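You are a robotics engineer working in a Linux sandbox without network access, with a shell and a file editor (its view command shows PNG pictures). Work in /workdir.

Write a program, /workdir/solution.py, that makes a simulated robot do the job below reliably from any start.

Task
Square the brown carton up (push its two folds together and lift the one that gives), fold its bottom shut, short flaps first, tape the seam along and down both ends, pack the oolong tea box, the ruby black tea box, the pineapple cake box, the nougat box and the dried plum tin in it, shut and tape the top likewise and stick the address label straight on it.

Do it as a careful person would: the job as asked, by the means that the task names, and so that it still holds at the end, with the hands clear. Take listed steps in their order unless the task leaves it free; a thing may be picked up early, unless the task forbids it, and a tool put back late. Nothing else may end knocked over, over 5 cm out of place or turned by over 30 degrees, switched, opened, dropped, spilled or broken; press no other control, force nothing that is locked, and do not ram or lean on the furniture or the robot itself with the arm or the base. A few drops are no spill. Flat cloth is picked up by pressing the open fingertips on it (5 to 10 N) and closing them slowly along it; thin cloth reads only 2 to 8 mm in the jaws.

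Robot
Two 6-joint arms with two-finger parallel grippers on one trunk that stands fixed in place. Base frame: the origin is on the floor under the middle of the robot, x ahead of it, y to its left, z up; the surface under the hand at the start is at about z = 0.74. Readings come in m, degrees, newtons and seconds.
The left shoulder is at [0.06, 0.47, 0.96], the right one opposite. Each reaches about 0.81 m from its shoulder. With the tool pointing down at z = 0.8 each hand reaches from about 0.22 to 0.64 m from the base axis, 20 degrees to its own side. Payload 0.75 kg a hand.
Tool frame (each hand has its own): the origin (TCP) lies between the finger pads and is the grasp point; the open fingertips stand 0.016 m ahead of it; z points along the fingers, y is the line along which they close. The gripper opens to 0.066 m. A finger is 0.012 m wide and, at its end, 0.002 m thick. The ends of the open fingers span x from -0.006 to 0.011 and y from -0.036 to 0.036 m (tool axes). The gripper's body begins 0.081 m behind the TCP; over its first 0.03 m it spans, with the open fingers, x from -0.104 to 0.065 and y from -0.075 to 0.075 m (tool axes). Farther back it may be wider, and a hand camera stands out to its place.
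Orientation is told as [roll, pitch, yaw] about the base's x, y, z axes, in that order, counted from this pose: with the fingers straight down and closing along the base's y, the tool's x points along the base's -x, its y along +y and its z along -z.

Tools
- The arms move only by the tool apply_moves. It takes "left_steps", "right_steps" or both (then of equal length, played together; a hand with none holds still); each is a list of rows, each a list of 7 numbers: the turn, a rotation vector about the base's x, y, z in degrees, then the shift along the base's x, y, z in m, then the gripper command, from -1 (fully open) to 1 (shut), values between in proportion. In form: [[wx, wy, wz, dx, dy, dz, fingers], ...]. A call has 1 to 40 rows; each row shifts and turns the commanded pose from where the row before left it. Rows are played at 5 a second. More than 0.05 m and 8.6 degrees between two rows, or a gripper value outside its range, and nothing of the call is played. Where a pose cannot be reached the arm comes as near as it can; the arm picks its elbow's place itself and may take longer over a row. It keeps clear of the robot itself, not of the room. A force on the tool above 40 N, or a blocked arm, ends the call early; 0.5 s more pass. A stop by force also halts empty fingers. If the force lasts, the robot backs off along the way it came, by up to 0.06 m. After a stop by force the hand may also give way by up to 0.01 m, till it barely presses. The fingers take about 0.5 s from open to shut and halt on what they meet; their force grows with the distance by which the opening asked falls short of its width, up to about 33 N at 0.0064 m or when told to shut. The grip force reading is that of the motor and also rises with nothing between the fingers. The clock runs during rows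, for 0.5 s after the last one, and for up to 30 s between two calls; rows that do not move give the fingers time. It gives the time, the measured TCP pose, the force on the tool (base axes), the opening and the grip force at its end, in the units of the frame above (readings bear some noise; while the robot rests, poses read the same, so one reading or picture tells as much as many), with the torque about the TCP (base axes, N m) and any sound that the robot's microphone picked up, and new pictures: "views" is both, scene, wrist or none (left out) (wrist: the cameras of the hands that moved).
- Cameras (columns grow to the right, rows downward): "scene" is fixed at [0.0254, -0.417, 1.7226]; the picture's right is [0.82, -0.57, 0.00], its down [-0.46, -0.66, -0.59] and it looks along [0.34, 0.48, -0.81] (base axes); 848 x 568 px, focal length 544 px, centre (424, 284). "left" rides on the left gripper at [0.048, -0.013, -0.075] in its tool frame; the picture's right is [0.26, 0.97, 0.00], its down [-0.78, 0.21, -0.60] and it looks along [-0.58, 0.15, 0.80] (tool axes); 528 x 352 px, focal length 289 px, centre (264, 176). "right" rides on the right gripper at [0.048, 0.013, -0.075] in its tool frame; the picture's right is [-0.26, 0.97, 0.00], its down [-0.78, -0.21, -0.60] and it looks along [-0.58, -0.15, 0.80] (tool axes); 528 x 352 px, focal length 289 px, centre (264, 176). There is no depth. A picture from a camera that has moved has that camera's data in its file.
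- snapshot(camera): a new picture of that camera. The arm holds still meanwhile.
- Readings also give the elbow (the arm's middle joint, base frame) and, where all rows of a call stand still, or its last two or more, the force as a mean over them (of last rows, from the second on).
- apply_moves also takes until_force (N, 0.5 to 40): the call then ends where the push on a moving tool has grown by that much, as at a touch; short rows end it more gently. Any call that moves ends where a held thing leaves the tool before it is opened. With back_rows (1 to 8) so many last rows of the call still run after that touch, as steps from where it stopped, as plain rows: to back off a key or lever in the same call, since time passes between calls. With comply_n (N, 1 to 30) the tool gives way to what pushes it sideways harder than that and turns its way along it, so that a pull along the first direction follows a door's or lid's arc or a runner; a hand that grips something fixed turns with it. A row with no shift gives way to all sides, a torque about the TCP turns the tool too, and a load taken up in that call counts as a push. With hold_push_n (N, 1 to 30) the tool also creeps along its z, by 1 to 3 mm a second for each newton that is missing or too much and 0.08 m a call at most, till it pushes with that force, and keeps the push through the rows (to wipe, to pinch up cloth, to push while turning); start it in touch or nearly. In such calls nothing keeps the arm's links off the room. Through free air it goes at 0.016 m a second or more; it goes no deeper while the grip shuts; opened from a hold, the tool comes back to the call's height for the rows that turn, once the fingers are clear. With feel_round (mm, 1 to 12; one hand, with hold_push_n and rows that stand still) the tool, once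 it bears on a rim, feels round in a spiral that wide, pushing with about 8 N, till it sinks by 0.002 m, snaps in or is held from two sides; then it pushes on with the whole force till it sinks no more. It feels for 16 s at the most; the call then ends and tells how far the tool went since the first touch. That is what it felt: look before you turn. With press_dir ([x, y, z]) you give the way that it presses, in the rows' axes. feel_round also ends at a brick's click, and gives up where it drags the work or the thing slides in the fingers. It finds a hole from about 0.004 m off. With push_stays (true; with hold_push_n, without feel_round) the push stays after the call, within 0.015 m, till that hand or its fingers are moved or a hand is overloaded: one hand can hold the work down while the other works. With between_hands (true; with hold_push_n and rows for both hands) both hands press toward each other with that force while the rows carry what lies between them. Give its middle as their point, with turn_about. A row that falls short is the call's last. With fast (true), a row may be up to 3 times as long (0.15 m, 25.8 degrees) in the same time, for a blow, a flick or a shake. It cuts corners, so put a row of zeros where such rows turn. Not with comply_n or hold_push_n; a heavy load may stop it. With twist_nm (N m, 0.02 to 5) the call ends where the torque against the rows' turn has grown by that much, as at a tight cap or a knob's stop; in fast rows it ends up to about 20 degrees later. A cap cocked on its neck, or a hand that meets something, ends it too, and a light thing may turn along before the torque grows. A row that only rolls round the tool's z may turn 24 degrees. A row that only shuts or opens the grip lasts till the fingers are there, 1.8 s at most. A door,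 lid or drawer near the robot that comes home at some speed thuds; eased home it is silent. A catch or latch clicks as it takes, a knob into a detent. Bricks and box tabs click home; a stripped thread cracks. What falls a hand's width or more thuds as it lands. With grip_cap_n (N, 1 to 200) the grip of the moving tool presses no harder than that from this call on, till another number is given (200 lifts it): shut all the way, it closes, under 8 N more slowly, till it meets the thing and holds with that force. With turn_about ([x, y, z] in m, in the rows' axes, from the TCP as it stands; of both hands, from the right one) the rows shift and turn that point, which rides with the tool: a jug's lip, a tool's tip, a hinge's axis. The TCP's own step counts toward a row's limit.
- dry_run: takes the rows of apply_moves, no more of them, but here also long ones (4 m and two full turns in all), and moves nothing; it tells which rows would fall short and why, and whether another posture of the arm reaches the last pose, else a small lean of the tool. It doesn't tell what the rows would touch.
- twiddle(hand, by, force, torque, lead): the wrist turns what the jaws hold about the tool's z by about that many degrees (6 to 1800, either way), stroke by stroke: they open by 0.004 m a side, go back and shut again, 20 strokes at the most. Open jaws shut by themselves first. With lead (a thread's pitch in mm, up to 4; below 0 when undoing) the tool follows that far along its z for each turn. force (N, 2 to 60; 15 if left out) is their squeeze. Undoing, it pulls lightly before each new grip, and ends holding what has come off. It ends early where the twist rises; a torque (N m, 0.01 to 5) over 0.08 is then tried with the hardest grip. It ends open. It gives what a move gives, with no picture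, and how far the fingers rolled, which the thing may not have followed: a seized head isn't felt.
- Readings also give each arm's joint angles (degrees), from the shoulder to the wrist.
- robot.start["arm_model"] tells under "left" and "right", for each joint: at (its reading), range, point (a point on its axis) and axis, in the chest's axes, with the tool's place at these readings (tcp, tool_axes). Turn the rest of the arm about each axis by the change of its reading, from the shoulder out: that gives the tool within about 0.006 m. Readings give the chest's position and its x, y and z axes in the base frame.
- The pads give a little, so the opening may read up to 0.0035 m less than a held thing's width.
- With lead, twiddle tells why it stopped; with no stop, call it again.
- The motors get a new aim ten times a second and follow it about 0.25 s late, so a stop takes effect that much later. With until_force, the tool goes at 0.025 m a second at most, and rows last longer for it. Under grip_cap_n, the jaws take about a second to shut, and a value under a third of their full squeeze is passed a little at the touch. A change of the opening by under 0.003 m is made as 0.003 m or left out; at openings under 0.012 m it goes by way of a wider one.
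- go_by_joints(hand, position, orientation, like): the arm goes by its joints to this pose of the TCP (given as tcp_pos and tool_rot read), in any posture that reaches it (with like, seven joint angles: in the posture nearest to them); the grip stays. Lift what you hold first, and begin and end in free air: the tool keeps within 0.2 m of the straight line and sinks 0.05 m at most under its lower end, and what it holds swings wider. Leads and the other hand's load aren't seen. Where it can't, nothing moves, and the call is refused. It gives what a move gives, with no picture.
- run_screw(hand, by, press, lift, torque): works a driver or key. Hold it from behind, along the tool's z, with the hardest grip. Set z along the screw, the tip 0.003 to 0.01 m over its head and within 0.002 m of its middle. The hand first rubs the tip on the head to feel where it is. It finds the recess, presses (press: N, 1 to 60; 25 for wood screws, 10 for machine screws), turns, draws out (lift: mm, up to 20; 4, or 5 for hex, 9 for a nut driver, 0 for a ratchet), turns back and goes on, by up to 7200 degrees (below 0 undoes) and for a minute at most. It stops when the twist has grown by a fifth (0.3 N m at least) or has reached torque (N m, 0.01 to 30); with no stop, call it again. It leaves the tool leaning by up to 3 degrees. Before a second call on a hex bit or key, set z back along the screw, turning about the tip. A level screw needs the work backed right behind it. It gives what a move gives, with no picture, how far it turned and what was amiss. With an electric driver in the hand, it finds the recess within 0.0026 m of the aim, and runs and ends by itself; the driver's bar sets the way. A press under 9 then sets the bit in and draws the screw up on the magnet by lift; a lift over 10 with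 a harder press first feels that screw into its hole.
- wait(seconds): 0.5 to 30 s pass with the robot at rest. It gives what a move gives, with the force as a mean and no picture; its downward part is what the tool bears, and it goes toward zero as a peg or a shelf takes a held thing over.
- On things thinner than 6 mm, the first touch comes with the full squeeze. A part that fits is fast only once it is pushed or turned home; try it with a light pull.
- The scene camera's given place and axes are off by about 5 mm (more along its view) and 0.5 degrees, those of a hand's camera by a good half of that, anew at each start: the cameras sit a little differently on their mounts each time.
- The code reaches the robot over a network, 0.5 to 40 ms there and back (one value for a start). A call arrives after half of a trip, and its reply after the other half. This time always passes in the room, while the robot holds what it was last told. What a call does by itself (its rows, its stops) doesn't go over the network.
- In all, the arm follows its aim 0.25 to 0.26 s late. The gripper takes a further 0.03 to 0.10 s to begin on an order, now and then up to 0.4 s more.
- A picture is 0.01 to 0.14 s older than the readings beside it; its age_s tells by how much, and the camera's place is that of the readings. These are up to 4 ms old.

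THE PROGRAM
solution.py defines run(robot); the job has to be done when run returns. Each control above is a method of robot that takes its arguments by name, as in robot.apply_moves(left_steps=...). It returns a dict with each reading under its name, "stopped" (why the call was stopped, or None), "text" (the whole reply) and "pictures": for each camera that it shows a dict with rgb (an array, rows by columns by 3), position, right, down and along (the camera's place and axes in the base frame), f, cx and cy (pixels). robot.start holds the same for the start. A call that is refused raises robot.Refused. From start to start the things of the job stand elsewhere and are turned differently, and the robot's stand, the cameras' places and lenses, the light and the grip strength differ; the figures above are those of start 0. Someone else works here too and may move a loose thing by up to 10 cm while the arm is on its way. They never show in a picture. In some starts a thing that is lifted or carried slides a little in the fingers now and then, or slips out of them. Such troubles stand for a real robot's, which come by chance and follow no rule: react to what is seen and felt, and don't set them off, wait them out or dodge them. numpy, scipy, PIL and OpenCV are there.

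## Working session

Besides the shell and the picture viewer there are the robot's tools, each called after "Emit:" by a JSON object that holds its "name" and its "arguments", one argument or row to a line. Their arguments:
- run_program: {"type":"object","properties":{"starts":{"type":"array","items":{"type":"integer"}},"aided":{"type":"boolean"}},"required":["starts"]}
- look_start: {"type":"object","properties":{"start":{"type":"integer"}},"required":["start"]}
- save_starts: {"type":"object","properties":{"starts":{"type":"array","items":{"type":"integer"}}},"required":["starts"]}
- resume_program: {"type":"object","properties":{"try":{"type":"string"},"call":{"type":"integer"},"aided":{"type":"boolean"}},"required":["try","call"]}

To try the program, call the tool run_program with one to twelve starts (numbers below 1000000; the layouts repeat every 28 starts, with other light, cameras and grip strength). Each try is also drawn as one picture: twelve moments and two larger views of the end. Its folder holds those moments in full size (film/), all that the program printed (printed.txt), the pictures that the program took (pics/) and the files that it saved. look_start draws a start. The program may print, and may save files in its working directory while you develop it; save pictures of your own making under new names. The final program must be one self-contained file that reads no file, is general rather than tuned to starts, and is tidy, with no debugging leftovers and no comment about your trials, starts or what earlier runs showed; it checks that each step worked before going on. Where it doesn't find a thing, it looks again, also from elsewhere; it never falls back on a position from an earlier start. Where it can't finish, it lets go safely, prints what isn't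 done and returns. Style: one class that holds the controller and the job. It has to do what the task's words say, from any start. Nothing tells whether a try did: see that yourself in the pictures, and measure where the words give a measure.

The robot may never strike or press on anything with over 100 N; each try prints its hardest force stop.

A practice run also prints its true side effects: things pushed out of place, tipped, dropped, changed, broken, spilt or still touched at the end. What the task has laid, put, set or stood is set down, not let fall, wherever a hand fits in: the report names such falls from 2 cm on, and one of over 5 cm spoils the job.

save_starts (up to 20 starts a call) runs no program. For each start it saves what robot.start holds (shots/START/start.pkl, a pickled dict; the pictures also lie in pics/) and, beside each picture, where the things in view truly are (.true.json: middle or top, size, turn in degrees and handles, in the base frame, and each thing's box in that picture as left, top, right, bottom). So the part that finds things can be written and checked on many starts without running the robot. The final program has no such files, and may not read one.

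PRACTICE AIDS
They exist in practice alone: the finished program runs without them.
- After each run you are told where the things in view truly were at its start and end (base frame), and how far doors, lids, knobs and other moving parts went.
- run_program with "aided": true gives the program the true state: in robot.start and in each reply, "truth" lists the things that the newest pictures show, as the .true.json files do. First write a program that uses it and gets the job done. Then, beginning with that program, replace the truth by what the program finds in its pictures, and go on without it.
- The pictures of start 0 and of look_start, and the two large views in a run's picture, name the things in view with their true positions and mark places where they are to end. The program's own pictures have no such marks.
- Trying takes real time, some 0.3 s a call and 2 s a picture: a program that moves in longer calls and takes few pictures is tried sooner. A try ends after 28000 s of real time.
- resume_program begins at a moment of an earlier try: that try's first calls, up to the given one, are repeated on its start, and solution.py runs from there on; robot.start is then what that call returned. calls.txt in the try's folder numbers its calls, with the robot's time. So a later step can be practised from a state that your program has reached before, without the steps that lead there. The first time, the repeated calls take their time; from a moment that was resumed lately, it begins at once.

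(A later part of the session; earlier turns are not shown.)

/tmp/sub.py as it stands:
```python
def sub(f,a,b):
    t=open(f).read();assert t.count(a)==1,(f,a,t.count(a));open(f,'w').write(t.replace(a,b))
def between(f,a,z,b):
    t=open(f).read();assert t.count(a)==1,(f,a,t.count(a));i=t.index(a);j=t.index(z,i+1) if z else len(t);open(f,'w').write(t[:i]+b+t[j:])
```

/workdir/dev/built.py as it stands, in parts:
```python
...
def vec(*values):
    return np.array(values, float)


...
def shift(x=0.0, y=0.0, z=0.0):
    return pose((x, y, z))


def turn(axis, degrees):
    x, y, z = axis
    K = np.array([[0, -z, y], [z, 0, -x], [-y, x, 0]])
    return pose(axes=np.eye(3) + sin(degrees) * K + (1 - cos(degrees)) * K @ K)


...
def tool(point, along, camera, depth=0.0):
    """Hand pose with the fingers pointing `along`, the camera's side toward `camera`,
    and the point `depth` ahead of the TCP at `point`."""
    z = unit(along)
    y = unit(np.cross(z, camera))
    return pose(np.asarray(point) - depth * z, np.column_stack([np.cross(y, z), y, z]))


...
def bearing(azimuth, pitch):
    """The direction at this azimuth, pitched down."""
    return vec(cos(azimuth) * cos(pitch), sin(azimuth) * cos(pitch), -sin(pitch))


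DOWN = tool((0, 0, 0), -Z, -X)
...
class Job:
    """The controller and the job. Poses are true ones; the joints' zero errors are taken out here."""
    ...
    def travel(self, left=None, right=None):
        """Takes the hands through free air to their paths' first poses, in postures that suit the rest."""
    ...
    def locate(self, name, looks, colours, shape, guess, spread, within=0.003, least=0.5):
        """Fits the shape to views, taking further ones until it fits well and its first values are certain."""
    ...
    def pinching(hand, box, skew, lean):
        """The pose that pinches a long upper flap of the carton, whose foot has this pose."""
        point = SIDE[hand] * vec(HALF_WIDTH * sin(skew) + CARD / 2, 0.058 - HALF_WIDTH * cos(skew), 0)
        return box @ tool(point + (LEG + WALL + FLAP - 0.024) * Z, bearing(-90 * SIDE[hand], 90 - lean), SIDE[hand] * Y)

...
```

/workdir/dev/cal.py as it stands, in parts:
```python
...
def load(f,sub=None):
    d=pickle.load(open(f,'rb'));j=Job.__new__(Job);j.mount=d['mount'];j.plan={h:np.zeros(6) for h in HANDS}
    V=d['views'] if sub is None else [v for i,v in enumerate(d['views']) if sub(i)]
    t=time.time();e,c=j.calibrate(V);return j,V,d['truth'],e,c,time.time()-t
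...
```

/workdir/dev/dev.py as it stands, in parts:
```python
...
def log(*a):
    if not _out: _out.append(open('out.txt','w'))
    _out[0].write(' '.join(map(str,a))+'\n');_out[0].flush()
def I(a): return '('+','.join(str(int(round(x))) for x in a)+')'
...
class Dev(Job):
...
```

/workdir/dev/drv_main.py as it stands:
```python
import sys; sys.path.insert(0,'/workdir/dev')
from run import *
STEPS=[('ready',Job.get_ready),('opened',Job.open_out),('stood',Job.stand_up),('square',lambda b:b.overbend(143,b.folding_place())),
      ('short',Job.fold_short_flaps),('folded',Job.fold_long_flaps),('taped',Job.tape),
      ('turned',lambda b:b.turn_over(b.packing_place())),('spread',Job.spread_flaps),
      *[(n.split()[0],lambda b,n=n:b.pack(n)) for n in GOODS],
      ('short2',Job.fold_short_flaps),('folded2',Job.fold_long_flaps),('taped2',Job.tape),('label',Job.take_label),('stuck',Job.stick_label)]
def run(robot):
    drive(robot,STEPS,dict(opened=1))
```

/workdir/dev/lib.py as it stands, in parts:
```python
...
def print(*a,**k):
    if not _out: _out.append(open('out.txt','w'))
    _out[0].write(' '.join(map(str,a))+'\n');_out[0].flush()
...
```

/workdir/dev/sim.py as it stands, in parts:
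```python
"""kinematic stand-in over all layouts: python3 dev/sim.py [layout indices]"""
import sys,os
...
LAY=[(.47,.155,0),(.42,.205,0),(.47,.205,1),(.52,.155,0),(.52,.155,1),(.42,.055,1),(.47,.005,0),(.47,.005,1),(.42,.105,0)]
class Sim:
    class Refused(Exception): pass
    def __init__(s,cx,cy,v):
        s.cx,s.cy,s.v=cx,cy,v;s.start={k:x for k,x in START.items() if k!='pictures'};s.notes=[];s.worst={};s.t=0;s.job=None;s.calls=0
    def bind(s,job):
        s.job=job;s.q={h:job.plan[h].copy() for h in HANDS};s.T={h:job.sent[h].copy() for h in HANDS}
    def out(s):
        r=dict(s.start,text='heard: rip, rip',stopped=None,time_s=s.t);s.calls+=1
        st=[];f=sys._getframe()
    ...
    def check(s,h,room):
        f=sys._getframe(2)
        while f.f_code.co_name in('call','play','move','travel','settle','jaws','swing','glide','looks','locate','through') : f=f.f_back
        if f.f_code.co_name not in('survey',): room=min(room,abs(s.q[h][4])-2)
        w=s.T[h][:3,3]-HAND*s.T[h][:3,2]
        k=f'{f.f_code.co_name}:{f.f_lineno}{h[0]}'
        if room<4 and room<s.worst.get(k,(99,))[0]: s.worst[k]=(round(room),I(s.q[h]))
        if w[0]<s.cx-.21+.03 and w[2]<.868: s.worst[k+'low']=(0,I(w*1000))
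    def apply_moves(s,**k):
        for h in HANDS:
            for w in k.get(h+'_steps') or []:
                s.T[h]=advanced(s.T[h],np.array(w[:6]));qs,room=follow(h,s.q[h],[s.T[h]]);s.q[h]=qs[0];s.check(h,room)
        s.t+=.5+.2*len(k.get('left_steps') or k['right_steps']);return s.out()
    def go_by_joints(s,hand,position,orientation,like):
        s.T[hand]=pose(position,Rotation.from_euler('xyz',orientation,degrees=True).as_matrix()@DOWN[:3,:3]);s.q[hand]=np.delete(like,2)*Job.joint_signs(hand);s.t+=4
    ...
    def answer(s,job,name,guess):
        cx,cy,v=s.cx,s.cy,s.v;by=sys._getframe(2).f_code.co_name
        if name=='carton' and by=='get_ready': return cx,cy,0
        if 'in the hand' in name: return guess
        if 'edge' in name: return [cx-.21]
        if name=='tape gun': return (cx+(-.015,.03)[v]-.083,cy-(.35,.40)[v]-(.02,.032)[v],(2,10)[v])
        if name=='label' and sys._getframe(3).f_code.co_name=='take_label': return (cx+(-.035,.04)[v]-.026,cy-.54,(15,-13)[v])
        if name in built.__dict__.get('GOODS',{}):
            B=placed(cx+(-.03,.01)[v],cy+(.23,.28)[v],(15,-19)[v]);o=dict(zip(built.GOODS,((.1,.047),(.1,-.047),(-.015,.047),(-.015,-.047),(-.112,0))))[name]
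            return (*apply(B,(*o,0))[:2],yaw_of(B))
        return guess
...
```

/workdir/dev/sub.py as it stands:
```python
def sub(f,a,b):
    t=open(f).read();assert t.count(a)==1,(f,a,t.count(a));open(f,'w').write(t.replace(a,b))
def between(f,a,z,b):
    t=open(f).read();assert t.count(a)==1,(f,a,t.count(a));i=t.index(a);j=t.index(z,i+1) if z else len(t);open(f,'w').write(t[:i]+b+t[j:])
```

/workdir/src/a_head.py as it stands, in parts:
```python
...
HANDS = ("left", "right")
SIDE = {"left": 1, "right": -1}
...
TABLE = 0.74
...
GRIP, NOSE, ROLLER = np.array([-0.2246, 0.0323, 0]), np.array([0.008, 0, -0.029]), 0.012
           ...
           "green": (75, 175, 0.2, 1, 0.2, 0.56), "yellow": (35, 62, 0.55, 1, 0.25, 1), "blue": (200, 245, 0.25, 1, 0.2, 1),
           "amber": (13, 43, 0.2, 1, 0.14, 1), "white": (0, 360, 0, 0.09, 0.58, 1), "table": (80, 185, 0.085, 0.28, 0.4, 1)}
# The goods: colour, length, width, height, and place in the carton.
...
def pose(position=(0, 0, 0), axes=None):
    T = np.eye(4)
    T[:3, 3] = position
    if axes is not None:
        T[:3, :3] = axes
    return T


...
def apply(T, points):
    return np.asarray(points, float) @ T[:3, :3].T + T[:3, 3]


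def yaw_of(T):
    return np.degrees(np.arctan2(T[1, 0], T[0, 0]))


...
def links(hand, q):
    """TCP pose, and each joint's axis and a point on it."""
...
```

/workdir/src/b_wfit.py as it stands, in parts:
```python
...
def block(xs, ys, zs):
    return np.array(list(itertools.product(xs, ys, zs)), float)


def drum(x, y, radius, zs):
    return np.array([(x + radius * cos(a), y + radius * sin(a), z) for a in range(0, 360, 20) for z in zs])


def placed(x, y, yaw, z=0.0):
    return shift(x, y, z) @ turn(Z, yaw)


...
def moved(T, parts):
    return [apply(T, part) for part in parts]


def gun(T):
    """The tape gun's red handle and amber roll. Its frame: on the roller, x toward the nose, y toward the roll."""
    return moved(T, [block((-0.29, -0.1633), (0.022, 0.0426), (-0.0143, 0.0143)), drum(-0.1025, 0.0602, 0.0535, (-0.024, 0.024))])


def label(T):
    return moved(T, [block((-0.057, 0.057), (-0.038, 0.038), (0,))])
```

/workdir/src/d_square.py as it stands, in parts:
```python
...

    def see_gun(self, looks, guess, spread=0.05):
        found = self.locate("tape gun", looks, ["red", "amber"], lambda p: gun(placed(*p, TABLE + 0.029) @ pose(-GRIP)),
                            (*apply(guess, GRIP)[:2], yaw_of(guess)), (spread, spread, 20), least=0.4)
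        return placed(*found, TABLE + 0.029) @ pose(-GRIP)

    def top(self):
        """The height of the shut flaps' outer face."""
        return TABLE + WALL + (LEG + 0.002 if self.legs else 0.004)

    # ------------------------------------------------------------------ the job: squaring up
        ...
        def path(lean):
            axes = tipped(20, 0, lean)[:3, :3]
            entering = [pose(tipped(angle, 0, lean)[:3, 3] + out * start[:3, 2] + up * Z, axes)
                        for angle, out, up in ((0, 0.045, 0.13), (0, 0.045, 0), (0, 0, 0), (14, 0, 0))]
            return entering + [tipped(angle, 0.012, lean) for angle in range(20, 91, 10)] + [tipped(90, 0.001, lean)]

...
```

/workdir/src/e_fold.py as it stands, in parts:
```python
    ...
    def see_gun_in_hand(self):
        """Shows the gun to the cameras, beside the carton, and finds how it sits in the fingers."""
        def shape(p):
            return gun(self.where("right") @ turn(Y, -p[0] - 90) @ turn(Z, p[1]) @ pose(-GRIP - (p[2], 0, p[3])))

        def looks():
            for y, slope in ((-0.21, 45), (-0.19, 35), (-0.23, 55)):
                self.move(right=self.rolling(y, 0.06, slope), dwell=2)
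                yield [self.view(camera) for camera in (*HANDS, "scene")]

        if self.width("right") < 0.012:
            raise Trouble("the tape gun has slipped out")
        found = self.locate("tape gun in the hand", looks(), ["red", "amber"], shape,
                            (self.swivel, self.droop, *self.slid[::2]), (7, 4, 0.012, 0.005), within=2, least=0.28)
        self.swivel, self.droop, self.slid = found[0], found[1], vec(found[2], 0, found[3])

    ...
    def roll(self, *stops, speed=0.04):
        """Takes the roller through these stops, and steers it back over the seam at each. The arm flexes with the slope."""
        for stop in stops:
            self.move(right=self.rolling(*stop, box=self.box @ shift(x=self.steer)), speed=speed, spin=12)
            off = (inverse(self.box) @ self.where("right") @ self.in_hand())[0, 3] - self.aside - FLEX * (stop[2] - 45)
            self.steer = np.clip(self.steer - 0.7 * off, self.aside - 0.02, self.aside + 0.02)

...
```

```bash
cd /workdir && python3 - <<'P'
import sys;sys.path.insert(0,'dev')
from sub import *
# --- gun
sub('src/a_head.py','''"amber": (13, 43, 0.2, 1, 0.14, 1), "white"''','''"scarlet": (-12, 13, 0.28, 1, 0.14, 1), "amber": (13, 43, 0.2, 1, 0.14, 1),
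           "white"''')
between('src/b_wfit.py','def gun(T):','def label(T)','''def gun(T, roll=True):
    """The tape gun's red handle, and its amber roll or only that roll's red hub.
    Its frame: on the roller, x toward the nose, y toward the roll."""
    disc = drum(-0.1025, 0.0602, 0.0535, (-0.024, 0.024)) if roll else drum(-0.1025, 0.0602, 0.037, (0.024,))
    return moved(T, [block((-0.29, -0.1633), (0.022, 0.0426), (-0.0143, 0.0143)), disc])


''')
between('src/d_square.py','    def see_gun(self, looks','    def top(self)','''    def see_gun(self, looks, guess, spread=0.05):
        def rest(x, y, yaw, error=0.0):
            return placed(x, y, yaw, TABLE + 0.029 + error) @ pose(-GRIP)

        found = self.locate("tape gun", looks, ["scarlet"], lambda p: gun(rest(*p), roll=False),
                            (*apply(guess, GRIP)[:2], yaw_of(guess), 0), (spread, spread, 20, 0.004), least=0.5)
        return rest(*found[:3])

''')
sub('src/e_fold.py','within=2, least=0.28)','within=2, least=0.2)')
# --- sim: capsules
sub('dev/sim.py','''class Sim:''','''def caps(h,T,q,op):
    a=lambda *p:apply(T,p);_,_,pts=links(h,q);s=-SIDE[h]
    return [('rail',a(0,-.058,-.088),a(0,.058,-.088),.022),('stalk',a(0,0,-.09),a(-.095,0,-.09),.011),('cam',a(.05,.013*s,-.09),a(.06,.013*s,-.11),.03),
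            ('body',a(0,0,-.11),a(0,0,-.2),.036),('fore',pts[3],pts[2],.036),*[('finger',a(0,k*(op/2+.003),.01),a(0,k*(op/2+.012),-.07),.008) for k in(-1,1)]]
TT=np.linspace(0,1,14)[:,None]
def cloud(cs): return np.concatenate([a+TT*(b-a) for _,a,b,_ in cs]),np.repeat([c[3] for c in cs],len(TT)),np.repeat([c[0] for c in cs],len(TT))
class Sim:''')
sub('dev/sim.py','''        if w[0]<s.cx-.21+.03 and w[2]<.868: s.worst[k+'low']=(0,I(w*1000))
''','''        if w[0]<s.cx-.21+.03 and w[2]<.868: s.worst[k+'low']=(0,I(w*1000))
        (p,r,n),(p2,r2,n2)=[cloud(caps(g,s.T[g],s.q[g],s.job.opening[g])) for g in(h,HANDS[h=='left'])]
        D=np.linalg.norm(p[:,None]-p2,axis=2)-r[:,None]-r2;i,j=np.unravel_index(D.argmin(),D.shape)
        if D[i,j]<.014 and D[i,j]*1000<s.worst.get(k+'X',(99,))[0]: s.worst[k+'X']=(round(D[i,j]*1000),str(n[i]),str(n2[j]))
        d=np.hypot(np.maximum(p[:,0]-.18,0),np.maximum(p[:,2]-.76,0))-r;i=d.argmin()
        if d[i]<.022 and d[i]*1000<s.worst.get(k+'P',(99,))[0]: s.worst[k+'P']=(round(d[i]*1000),str(n[i]),I(p[i]*1000))
''')
sub('dev/sim.py',"return (cx+(-.015,.03)[v]-.083,cy-(.35,.40)[v]-(.02,.032)[v],(2,10)[v])","return (cx+(-.015,.03)[v]-.083,cy-(.35,.40)[v]-(.02,.032)[v],(2,10)[v],0)")
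sub('dev/sim.py',"        if 'in the hand' in name: return guess\n","        if 'in the hand' in name: return guess\n        if by=='see_lying_carton' and guess[3]>5: return (*guess[:3],float(os.environ.get('SK',29)))\n")
P
./build.sh && time python3 dev/sim.py 0 1 8 6
```

```text
0 (0.47, 0.155, 0) 795s 319 calls {'overbend:940rX': (9, 'rail', 'stalk'), 'overbend:941lX': (8, 'stalk', 'rail'), 'overbend:941rX': (-14, 'rail', 'stalk'), 'overbend:942lX': (5, 'rail', 'stalk'), 'overbend:942rX': (5, 'stalk', 'rail'), 'overbend:945lX': (11, 'rail', 'stalk')} [] 5 swings ['swing l quarter_turn', 'swing r quarter_turn', 'swing l looks', 'swing r looks', 'swing r stick_label']
1 (0.42, 0.205, 0) 807s 324 calls {'see_lying_carton:804r': (4, '(49,36,35,6,101,-49)'), 'stand_up:917lP': (8, 'rail', '(181,153,790)'), 'stand_up:919lP': (10, 'rail', '(192,153,790)'), 'overbend:940rX': (9, 'rail', 'stalk'), 'overbend:941lX': (8, 'stalk', 'rail'), 'overbend:941rX': (-14, 'rail', 'stalk'), 'overbend:942lX': (5, 'stalk', 'rail'), 'overbend:942rX': (5, 'rail', 'stalk'), 'overbend:945lX': (11, 'stalk', 'rail'), 'take_label:1353rP': (21, 'rail', '(172,-267,803)'), 'take_label:1358rP': (16, 'rail', '(197,-278,794)'), 'take_label:1360rP': (18, 'rail', '(206,-283,790)')} [] 7 swings ['swing l quarter_turn', 'swing r quarter_turn', 'swing l looks', 'swing r looks', 'swing r bend_flap', 'swing r looks', 'swing r stick_label']
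8 (0.42, 0.105, 0) 797s 319 calls {'stand_up:917lP': (8, 'rail', '(181,53,790)'), 'stand_up:919lP': (10, 'rail', '(192,53,790)'), 'overbend:940rX': (9, 'rail', 'stalk'), 'overbend:941lX': (8, 'stalk', 'rail'), 'overbend:941rX': (-14, 'rail', 'stalk'), 'overbend:942lX': (5, 'rail', 'stalk'), 'overbend:942rX': (5, 'stalk', 'rail'), 'overbend:945lX': (11, 'rail', 'stalk'), 'take_label:1353rP': (21, 'rail', '(172,-367,803)'), 'take_label:1358rP': (16, 'rail', '(197,-378,794)'), 'take_label:1360rP': (18, 'rail', '(206,-383,790)')} [] 7 swings ['swing l quarter_turn', 'swing r quarter_turn', 'swing l looks', 'swing r looks', 'swing r bend_flap', 'swing r looks', 'swing r stick_label']
6 (0.47, 0.005, 0) 794s 320 calls {'overbend:941rX': (-2, 'rail', 'stalk')} [] 8 swings ['swing l quarter_turn', 'swing r quarter_turn', 'swing l looks', 'swing r looks', 'swing r bend_flap', 'swing r looks', 'swing r stick_label', 'swing r looks']
real	0m24.083s
user	0m23.568s
sys	0m0.186s
```

```bash
cd /workdir && python3 - <<'P'
import json,glob
for s in range(28):
    d={}
    for f in glob.glob(f'shots/{s}/pics/*.true.json'):
        j=json.load(open(f)); 
        for t in (j if isinstance(j,list) else j.get('things',j.get('truth',[]))): d[t['name']]=t
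    if s==0: print({k:{a:b for a,b in v.items() if a in('centre','top','size','yaw')} for k,v in d.items()})
    o=f'{s:2d} '
    for k,v in d.items():
        if k in('brown carton','red tape gun') or 'label' in k or 'board' in k or 'tray' in k:
            c=v.get('centre') or v.get('top')
            if c: o+=f"{k.split()[-1][:6]}({c[0]*1000:.0f},{c[1]*1000:.0f},{v.get('yaw',0):.0f}) "
    print(o)
P
```

```text
{'brown carton': {'centre': [0.47, 0.155, 0.742], 'size': [0.22, 0.101, 0.004], 'yaw': -90.0}, 'oolong tea box': {'centre': [0.555, 0.452, 0.766], 'size': [0.052, 0.09, 0.038], 'yaw': -92.0}, 'brown carton inside': {'top': [0.425, 0.155, 0.818], 'size': [0.208, 0.138], 'yaw': -90.0}, 'ruby black tea box': {'centre': [0.551, 0.358, 0.766], 'size': [0.052, 0.09, 0.038], 'yaw': -92.0}, 'pineapple cake box': {'centre': [0.442, 0.456, 0.764], 'size': [0.052, 0.068, 0.034], 'yaw': -92.0}, 'nougat box': {'centre': [0.438, 0.362, 0.764], 'size': [0.052, 0.068, 0.034], 'yaw': -92.0}, 'dried plum tin': {'centre': [0.343, 0.413, 0.766], 'size': [0.055, 0.055, 0.038], 'yaw': -92.0}, 'address label': {'centre': [0.419, -0.387, 0.815], 'size': [0.076, 0.114, 0.0], 'yaw': -91.0}, 'label feeder': {'centre': [0.445, -0.388, 0.777], 'size': [0.12, 0.118, 0.075], 'yaw': -91.0}, 'white parts board': {'centre': [0.455, 0.409, 0.743], 'size': [0.19, 0.31, 0.007], 'yaw': -92.0}, 'brown carton left bottom flap': {'centre': [0.385, 0.19, 0.748]}, 'brown carton front bottom flap': {'centre': [0.381, 0.155, 0.742]}, 'brown carton left wall': {'centre': [0.47, 0.19, 0.748]}, 'red tape gun': {'centre': [0.492, -0.218, 0.769], 'size': [0.307, 0.125, 0.058], 'yaw': 3.0}, 'brown carton left top flap': {'centre': [0.555, 0.19, 0.748]}, 'brown carton front top flap': {'centre': [0.559, 0.155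, 0.742]}}
 0 carton(470,155,-90) label(419,-387,-91) feeder(445,-388,-91) board(455,409,-92) gun(492,-218,3) 
 1 carton(423,102,-90) label(444,-442,-74) board(411,385,-102) 
 2 carton(470,155,-90) label(437,-394,-74) board(451,433,-91) 
 3 carton(473,102,-89) label(415,-431,-102) board(463,346,-96) 
 4 carton(470,5,-90) label(474,-527,-101) board(472,258,-77) 
 5 carton(470,105,-90) label(463,-428,-103) board(468,338,-86) 
 6 carton(470,5,-90) label(396,-529,-98) 
 7 carton(470,105,-90) label(404,-437,-81) board(437,344,-92) 
 8 carton(420,155,-90) label(356,-391,-87) 
 9 carton(520,155,-90) label(525,-394,-80) 
10 carton(470,105,-90) label(479,-425,-87) board(472,366,-93) 
11 carton(420,105,-90) label(341,-428,-105) board(415,374,-99) 
12 carton(520,155,-90) label(534,-393,-83) board(506,398,-93) gun(510,-213,7) 
13 carton(420,155,-90) label(434,-383,-99) gun(420,-210,10) 
14 carton(475,169,-90) label(404,-387,-94) gun(489,-231,4) board(458,409,-85) 
15 carton(420,55,-90) label(382,-480,-98) board(404,321,-84) 
16 carton(420,205,-90) label(361,-330,-103) gun(423,-159,2) 
17 carton(420,105,-90) label(424,-440,-77) board(424,349,-85) 
18 carton(420,55,-90) board(418,338,-100) 
19 carton(470,105,-90) label(465,-427,-102) board(481,378,-109) 
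20 carton(420,155,-90) label(437,-378,-85) feeder(463,-376,-85) board(414,383,-91) gun(420,-210,10) 
21 carton(520,155,-90) label(484,-391,-84) board(489,404,-90) gun(506,-223,2) 
22 carton(470,155,-90) label(453,-374,-96) gun(492,-197,2) 
23 carton(420,205,-90) label(392,-346,-75) gun(410,-152,6) board(399,470,-94) 
24 carton(420,155,-90) label(355,-392,-76) board(431,437,-89) 
25 carton(420,55,-90) label(442,-499,-71) board(396,297,-91) 
26 carton(470,205,-90) label(454,-320,-90) gun(497,-153,3) 
27 label(480,-325,-99) gun(494,-161,9) board(446,466,-86) 
```

```bash
cd /workdir && grep -A14 -- "--- 69 " runs/091_start1/log.txt | cut -c1-260; grep -A14 -- "--- 65 " runs/091_start16/log.txt | cut -c1-260; cat > /tmp/t1.py <<'P'
import sys,os;sys.path.insert(0,'/workdir/dev')
os.chdir('/tmp')
from dev import *
import re
for run,n in(('091_start1',69),('091_start16',65)):
    t=open(f'/workdir/runs/{run}/log.txt').read().split(f'--- {n} ')[1]
    g=lambda k:np.array(eval(re.search(k+r': (\[.*?\])',t).group(1)))
    T=pose(g('left_tcp_pos'),Rotation.from_euler('xyz',g('left_tool_rot'),degrees=True).as_matrix()@DOWN[:3,:3])
    print(run,[I(apply(T,p)*1000) for p in((0,0,0),(0,.075,-.088),(0,-.075,-.088),(0,0,-.2),(-.1,0,-.09),(.06,0,-.1))])
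P
python3 /tmp/t1.py
```

```text
--- 69 apply_moves {}
time_s: 134.6
left_tcp_pos: [0.288, 0.0332, 0.8703]
left_tool_rot: [72.4, -12.0, -120.9]
left_force: [-0.6, 3.7, 2.4]
left_wrist_torque: [0.05, 0.16, 0.02]
left_gripper_width: 0.0499
left_grasp_force: 0.1
left_joint angles: [77.8, 28.6, 0.0, 123.7, -126.3, 54.1, 79.4]
left_elbow: [0.102, 0.2791, 1.1951]
left hand out of reach, approached as far as the arm can: row 5 (row 5: the arm would meet the robot's body; short by 0.008 m and 0.0 degrees)
right_tcp_pos: [0.2883, -0.4535, 1.0671]
right_tool_rot: [0.4, 2.0, -2.5]
right_force: [2.5, 0.3, -0.1]
right_wrist_torque: [0.04, -0.07, 0.03]
--- 65 apply_moves {}
time_s: 131.9
left_tcp_pos: [0.2796, 0.1147, 0.8764]
left_tool_rot: [71.7, -10.9, -116.5]
left_force: [-0.9, 2.7, 3.6]
left_wrist_torque: [0.06, 0.11, -0.03]
left_gripper_width: 0.0495
left_grasp_force: 0.1
left_joint angles: [78.0, 20.8, 0.0, 139.0, -124.8, 59.4, 84.0]
left_elbow: [0.0941, 0.3118, 1.2192]
left hand out of reach, approached as far as the arm can: row 4 (row 4: the arm would meet the robot's body; short by 0.014 m and 0.0 degrees)
right_tcp_pos: [0.2919, -0.4584, 1.0671]
right_tool_rot: [-2.0, 1.8, 2.0]
right_force: [4.0, 0.6, 1.0]
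right_wrist_torque: [0.08, -0.02, -0.01]
091_start1 ['(288,33,870)', '(246,82,966)', '(192,80,826)', '(131,142,929)', '(167,-2,918)', '(240,138,887)']
091_start16 ['(280,115,876)', '(234,158,973)', '(180,155,834)', '(115,210,938)', '(162,70,923)', '(224,215,896)']
```

```bash
cd /workdir && cp solution.py dev/drv_main.py && cat > solution.py <<'P'
import sys; sys.path.insert(0,'/workdir/dev')
from run import *
import re
def run(robot):
    b=Dev(robot);out=[]
    def probe(h,axes,at,xs,ys):
        b.travel(**{h:[pose(at,axes),pose(vec(*at)-(0.05,0,.12),axes)]});T=b.sent[h]
        for y in ys:
            o=''
            for x in xs:
                rows=[[0,0,0,*(vec(x,y,.99)-T[:3,3]),1]]+[[0,0,0,0,0,-.01,1]]*25
                r=robot.dry_run(**{h+'_steps':[list(map(float,w)) for w in rows]});t=r['text']
                if not out: log(t)
                m=re.search(r'rows? (\d+)',t);k=int(m.group(1)) if m else 27;why='B' if 'body' in t else '?' if m else ''
                out.append((h,pose((x,y,.99-.01*(k-1)),axes),why,t));o+=f' {x:.2f}:{990-10*(k-1)}{why}'
            log(h,I(Rotation.from_matrix(axes).as_euler('xyz',degrees=True)),y,o)
    for pitch,lean in((20,28),(35,28),(20,50),(50,28)):
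        foot=turn(Y,pitch-90);log('pitch',pitch,'lean',lean)
        probe('left',Job.pinching('left',foot,30,lean)[:3,:3],(.38,.1,.98),np.arange(.24,.345,.02),(-.03,.06,.15,.24))
    for az in(-26,-45):
        log('label',az)
        probe('right',tool((0,0,0),bearing(az,18),-bearing(az+90,0))[:3,:3],(.38,-.38,.98),np.arange(.24,.345,.02),(-.32,-.42))
    pickle.dump(out,open('probe.pkl','wb'))
P
```

```text
(no output)
```

Emit:
{"name": "run_program", "arguments": {
  "starts": [1]
}}

```text
start 1: the program ran to its end; ended at 18 s after 126 calls; force stops 0; side effects: none; picture: runs/092_start1/film.png
truly, at the start (base frame, m): brown carton middle [0.423, 0.102, 0.742], turned -90.0 degrees; oolong tea box middle [0.517, 0.412, 0.766], turned -102.0 degrees; brown carton inside top [0.378, 0.103, 0.818], turned -90.0 degrees; ruby black tea box middle [0.498, 0.32, 0.766], turned -102.0 degrees; pineapple cake box middle [0.406, 0.434, 0.764], turned -102.0 degrees; nougat box middle [0.387, 0.342, 0.764], turned -102.0 degrees; dried plum tin middle [0.302, 0.408, 0.766], turned -102.0 degrees; address label middle [0.444, -0.442, 0.815], turned -74.0 degrees; white parts board middle [0.411, 0.385, 0.743], turned -102.0 degrees; brown carton back bottom flap middle [0.333, -0.047, 0.751], turned to 0.0 degrees (shut 90.0, open 0.0); brown carton right bottom flap middle [0.337, -0.082, 0.744], turned to -0.0 degrees (shut 90.0, open 0.0); brown carton left bottom flap middle [0.338, 0.138, 0.748], turned to 0.0 degrees (shut 90.0, open 0.0); brown carton back wall middle [0.422, -0.047, 0.751], turned to 178.0 degrees (shut 90.0, open 0.0); brown carton front bottom flap middle [0.334, 0.103, 0.742], turned to 0.0 degrees (shut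 90.0, open 0.0); brown carton left wall middle [0.423, 0.138, 0.748], turned to 2.0 degrees (shut 90.0, open 0.0); brown carton right wall middle [0.422, -0.083, 0.744], turned to 2.0 degrees (shut 90.0, open 0.0)
truly, at the end (base frame, m): brown carton middle [0.423, 0.102, 0.742], turned -90.0 degrees; oolong tea box middle [0.517, 0.412, 0.766], turned -102.0 degrees; brown carton inside top [0.378, 0.103, 0.818], turned -90.0 degrees; ruby black tea box middle [0.498, 0.32, 0.766], turned -102.0 degrees; pineapple cake box middle [0.406, 0.434, 0.764], turned -102.0 degrees; nougat box middle [0.387, 0.342, 0.764], turned -102.0 degrees; dried plum tin middle [0.302, 0.408, 0.766], turned -102.0 degrees; address label middle [0.444, -0.442, 0.815], turned -74.0 degrees; label feeder middle [0.469, -0.435, 0.777], turned -74.0 degrees; brown carton left bottom flap middle [0.338, 0.138, 0.748], turned to 0.0 degrees (shut 90.0, open 0.0); brown carton left wall middle [0.423, 0.138, 0.748], turned to 2.0 degrees (shut 90.0, open 0.0); brown carton front bottom flap middle [0.334, 0.103, 0.742], turned to 0.0 degrees (shut 90.0, open 0.0); red tape gun middle [0.42, -0.26, 0.769], turned 10.0 degrees; brown carton left top flap middle [0.508, 0.137, 0.748], turned to 0.0 degrees (shut 90.0, open 0.0); brown carton front top flap middle [0.511, 0.102, 0.742], turned to 0.0 degrees (shut 90.0, open 0.0); brown carton back wall middle [0.422, -0.047, 0.751], turned to 178.0 degrees (shut 90.0, open 0.0)
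truly, parts that move: brown carton back bottom flap turns from 90 (shut) to 0 (open) degrees: 0 at the start, 0 to 0 on the way, 0 at the end; brown carton right bottom flap turns from 90 (shut) to 0 (open) degrees: -0 at the start, -0 to -0 on the way, -0 at the end; brown carton left bottom flap turns from 90 (shut) to 0 (open) degrees: 0 at the start, 0 to 0 on the way, 0 at the end; brown carton back wall turns from 90 (shut) to 0 (open) degrees: 178 at the start, 178 to 178 on the way, 178 at the end; brown carton front bottom flap turns from 90 (shut) to 0 (open) degrees: 0 at the start, 0 to 0 on the way, 0 at the end; brown carton left wall turns from 90 (shut) to 0 (open) degrees: 2 at the start, 2 to 2 on the way, 2 at the end; brown carton right wall turns from 90 (shut) to 0 (open) degrees: 2 at the start, 2 to 2 on the way, 2 at the end; brown carton left top flap turns from 90 (shut) to 0 (open) degrees: 0 at the start, 0 to 0 on the way, 0 at the end
```

```bash
cd /workdir && cut -c1-300 $(ls -d runs/* | tail -1)/out.txt
```

```text
pitch 20 lean 28
left hand would fall short: row 13, 14, 15, 16, 17, 18, 19, 20, 21, 22, 23, 24, 25, 26 (row 13: the arm would meet the robot's body; short by 0.011 m and 0.0 degrees; no clear posture reaches the last pose from here)
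left (108,9,63) -0.03  0.24:870B 0.26:870B 0.28:870B 0.30:820B 0.32:810B 0.34:790B
left (108,9,63) 0.06  0.24:870B 0.26:870B 0.28:870B 0.30:820B 0.32:810B 0.34:790B
left (108,9,63) 0.15  0.24:870B 0.26:870B 0.28:870B 0.30:820B 0.32:810B 0.34:790B
left (108,9,63) 0.24  0.24:870B 0.26:870B 0.28:870B 0.30:820B 0.32:810B 0.34:800B
pitch 35 lean 28
left (122,16,66) -0.03  0.24:850B 0.26:850B 0.28:850B 0.30:790B 0.32:770B 0.34:740B
left (122,16,66) 0.06  0.24:850B 0.26:850B 0.28:850B 0.30:780B 0.32:770B 0.34:740B
left (122,16,66) 0.15  0.24:850B 0.26:850B 0.28:850B 0.30:790B 0.32:770B 0.34:740B
left (122,16,66) 0.24  0.24:850B 0.26:850B 0.28:850B 0.30:790B 0.32:770B 0.34:750B
pitch 20 lean 50
left (103,15,42) -0.03  0.24:890B 0.26:880B 0.28:810B 0.30:810B 0.32:800B 0.34:750B
left (103,15,42) 0.06  0.24:890B 0.26:880B 0.28:810B 0.30:810B 0.32:800B 0.34:740B
left (103,15,42) 0.15  0.24:890B 0.26:880B 0.28:810B 0.30:810B 0.32:800B 0.34:730
left (103,15,42) 0.24  0.24:890B 0.26:880B 0.28:860B 0.30:810B 0.32:800B 0.34:730
pitch 50 lean 28
left (136,21,71) -0.03  0.24:850B 0.26:840B 0.28:830B 0.30:750B 0.32:730 0.34:990?
left (136,21,71) 0.06  0.24:850B 0.26:840B 0.28:830B 0.30:750B 0.32:730 0.34:730
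left (136,21,71) 0.15  0.24:850B 0.26:840B 0.28:830B 0.30:750B 0.32:730 0.34:730
left (136,21,71) 0.24  0.24:850B 0.26:840B 0.28:830B 0.30:750B 0.32:940? 0.34:930?
label -26
right (-108,0,-116) -0.32  0.24:860B 0.26:860B 0.28:860B 0.30:810B 0.32:800B 0.34:790B
right (-108,0,-116) -0.42  0.24:910B 0.26:880B 0.28:860B 0.30:810B 0.32:800B 0.34:780B
label -45
right (-108,0,-135) -0.32  0.24:860B 0.26:860B 0.28:810B 0.30:800B 0.32:780B 0.34:750B
right (-108,0,-135) -0.42  0.24:870B 0.26:860B 0.28:810B 0.30:800B 0.32:780B 0.34:760B
```

```bash
cd /workdir && cat > /tmp/t2.py <<'P'
import sys,os;sys.path.insert(0,'/workdir/dev')
os.chdir('/tmp')
from dev import *
import re
o=pickle.load(open('/workdir/runs/092_start1/probe.pkl','rb'))
for k,(h,T,why,t) in enumerate(o):
    if why!='B' or not(abs(T[1,3]-.15)<.01 or h=='right'): continue
    sh=float(re.search(r'short by ([\d.]+)',t).group(1));T=shift(z=sh)@T
    s=min((-1,1),key=lambda s:apply(T,(0,s,0))[2])
    print(h[0],round(sh*1000),*[f'{n}{I(apply(T,p)[::2]*1000)}' for n,p in(('tcp',(0,0,0)),('rail',(0,s*.075,-.088)),('wr',(0,0,-.2)),('stalk',(-.1,0,-.09)),('cam',(.06,0,-.1)))])
P
python3 /tmp/t2.py
```

```text
l 11 tcp(240,881) rail(141,837) wr(74,941) stalk(121,924) cam(183,902)
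l 11 tcp(260,881) rail(161,837) wr(94,941) stalk(141,924) cam(203,902)
l 4 tcp(280,874) rail(181,830) wr(114,934) stalk(161,917) cam(223,895)
l 4 tcp(300,824) rail(201,780) wr(134,884) stalk(181,867) cam(243,845)
l 8 tcp(320,818) rail(221,774) wr(154,878) stalk(201,861) cam(263,839)
l 10 tcp(340,800) rail(241,756) wr(174,860) stalk(221,843) cam(283,821)
l 13 tcp(240,863) rail(133,846) wr(95,964) stalk(136,936) cam(191,897)
l 13 tcp(260,863) rail(153,846) wr(115,964) stalk(156,936) cam(211,897)
l 4 tcp(280,854) rail(173,837) wr(135,955) stalk(176,927) cam(231,888)
l 4 tcp(300,794) rail(193,777) wr(155,895) stalk(196,867) cam(251,828)
l 10 tcp(320,780) rail(213,763) wr(175,881) stalk(216,853) cam(271,814)
l 13 tcp(340,753) rail(233,736) wr(195,854) stalk(236,826) cam(291,787)
l 4 tcp(240,894) rail(161,843) wr(119,938) stalk(114,940) cam(223,900)
l 6 tcp(260,886) rail(181,835) wr(139,930) stalk(134,932) cam(243,892)
l 7 tcp(280,817) rail(201,766) wr(159,861) stalk(154,863) cam(263,823)
l 7 tcp(300,817) rail(221,766) wr(179,861) stalk(174,863) cam(283,823)
l 11 tcp(320,811) rail(241,760) wr(199,855) stalk(194,857) cam(303,817)
l 5 tcp(240,855) rail(133,866) wr(126,990) stalk(159,952) cam(201,901)
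l 5 tcp(260,845) rail(153,856) wr(146,980) stalk(179,942) cam(221,891)
l 5 tcp(280,835) rail(173,846) wr(166,970) stalk(199,932) cam(241,881)
l 9 tcp(300,759) rail(193,770) wr(186,894) stalk(219,856) cam(261,805)
r 13 tcp(240,873) rail(144,829) wr(69,935) stalk(207,901) cam(128,904)
r 11 tcp(260,871) rail(164,827) wr(89,933) stalk(227,899) cam(148,902)
r 7 tcp(280,867) rail(184,823) wr(109,929) stalk(247,895) cam(168,898)
r 7 tcp(300,817) rail(204,773) wr(129,879) stalk(267,845) cam(188,848)
r 11 tcp(320,811) rail(224,767) wr(149,873) stalk(287,839) cam(208,842)
r 8 tcp(340,798) rail(244,754) wr(169,860) stalk(307,826) cam(228,829)
r 5 tcp(240,915) rail(144,871) wr(69,977) stalk(207,943) cam(128,946)
r 5 tcp(260,885) rail(164,841) wr(89,947) stalk(227,913) cam(148,916)
r 7 tcp(280,867) rail(184,823) wr(109,929) stalk(247,895) cam(168,898)
r 7 tcp(300,817) rail(204,773) wr(129,879) stalk(267,845) cam(188,848)
r 9 tcp(320,809) rail(224,765) wr(149,871) stalk(287,837) cam(208,840)
r 10 tcp(340,790) rail(244,746) wr(169,852) stalk(307,818) cam(228,821)
r 11 tcp(240,871) rail(164,827) wr(106,933) stalk(250,899) cam(130,902)
r 7 tcp(260,867) rail(184,823) wr(126,929) stalk(270,895) cam(150,898)
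r 11 tcp(280,821) rail(204,777) wr(146,883) stalk(290,849) cam(170,852)
r 10 tcp(300,810) rail(224,766) wr(166,872) stalk(310,838) cam(190,841)
r 11 tcp(320,791) rail(244,747) wr(186,853) stalk(330,819) cam(210,822)
r 10 tcp(340,760) rail(264,716) wr(206,822) stalk(350,788) cam(230,791)
r 12 tcp(240,882) rail(164,838) wr(106,944) stalk(250,910) cam(130,913)
r 7 tcp(260,867) rail(184,823) wr(126,929) stalk(270,895) cam(150,898)
r 11 tcp(280,821) rail(204,777) wr(146,883) stalk(290,849) cam(170,852)
r 6 tcp(300,806) rail(224,762) wr(166,868) stalk(310,834) cam(190,837)
r 9 tcp(320,789) rail(244,745) wr(186,851) stalk(330,817) cam(210,820)
r 7 tcp(340,767) rail(264,723) wr(206,829) stalk(350,795) cam(230,798)
```

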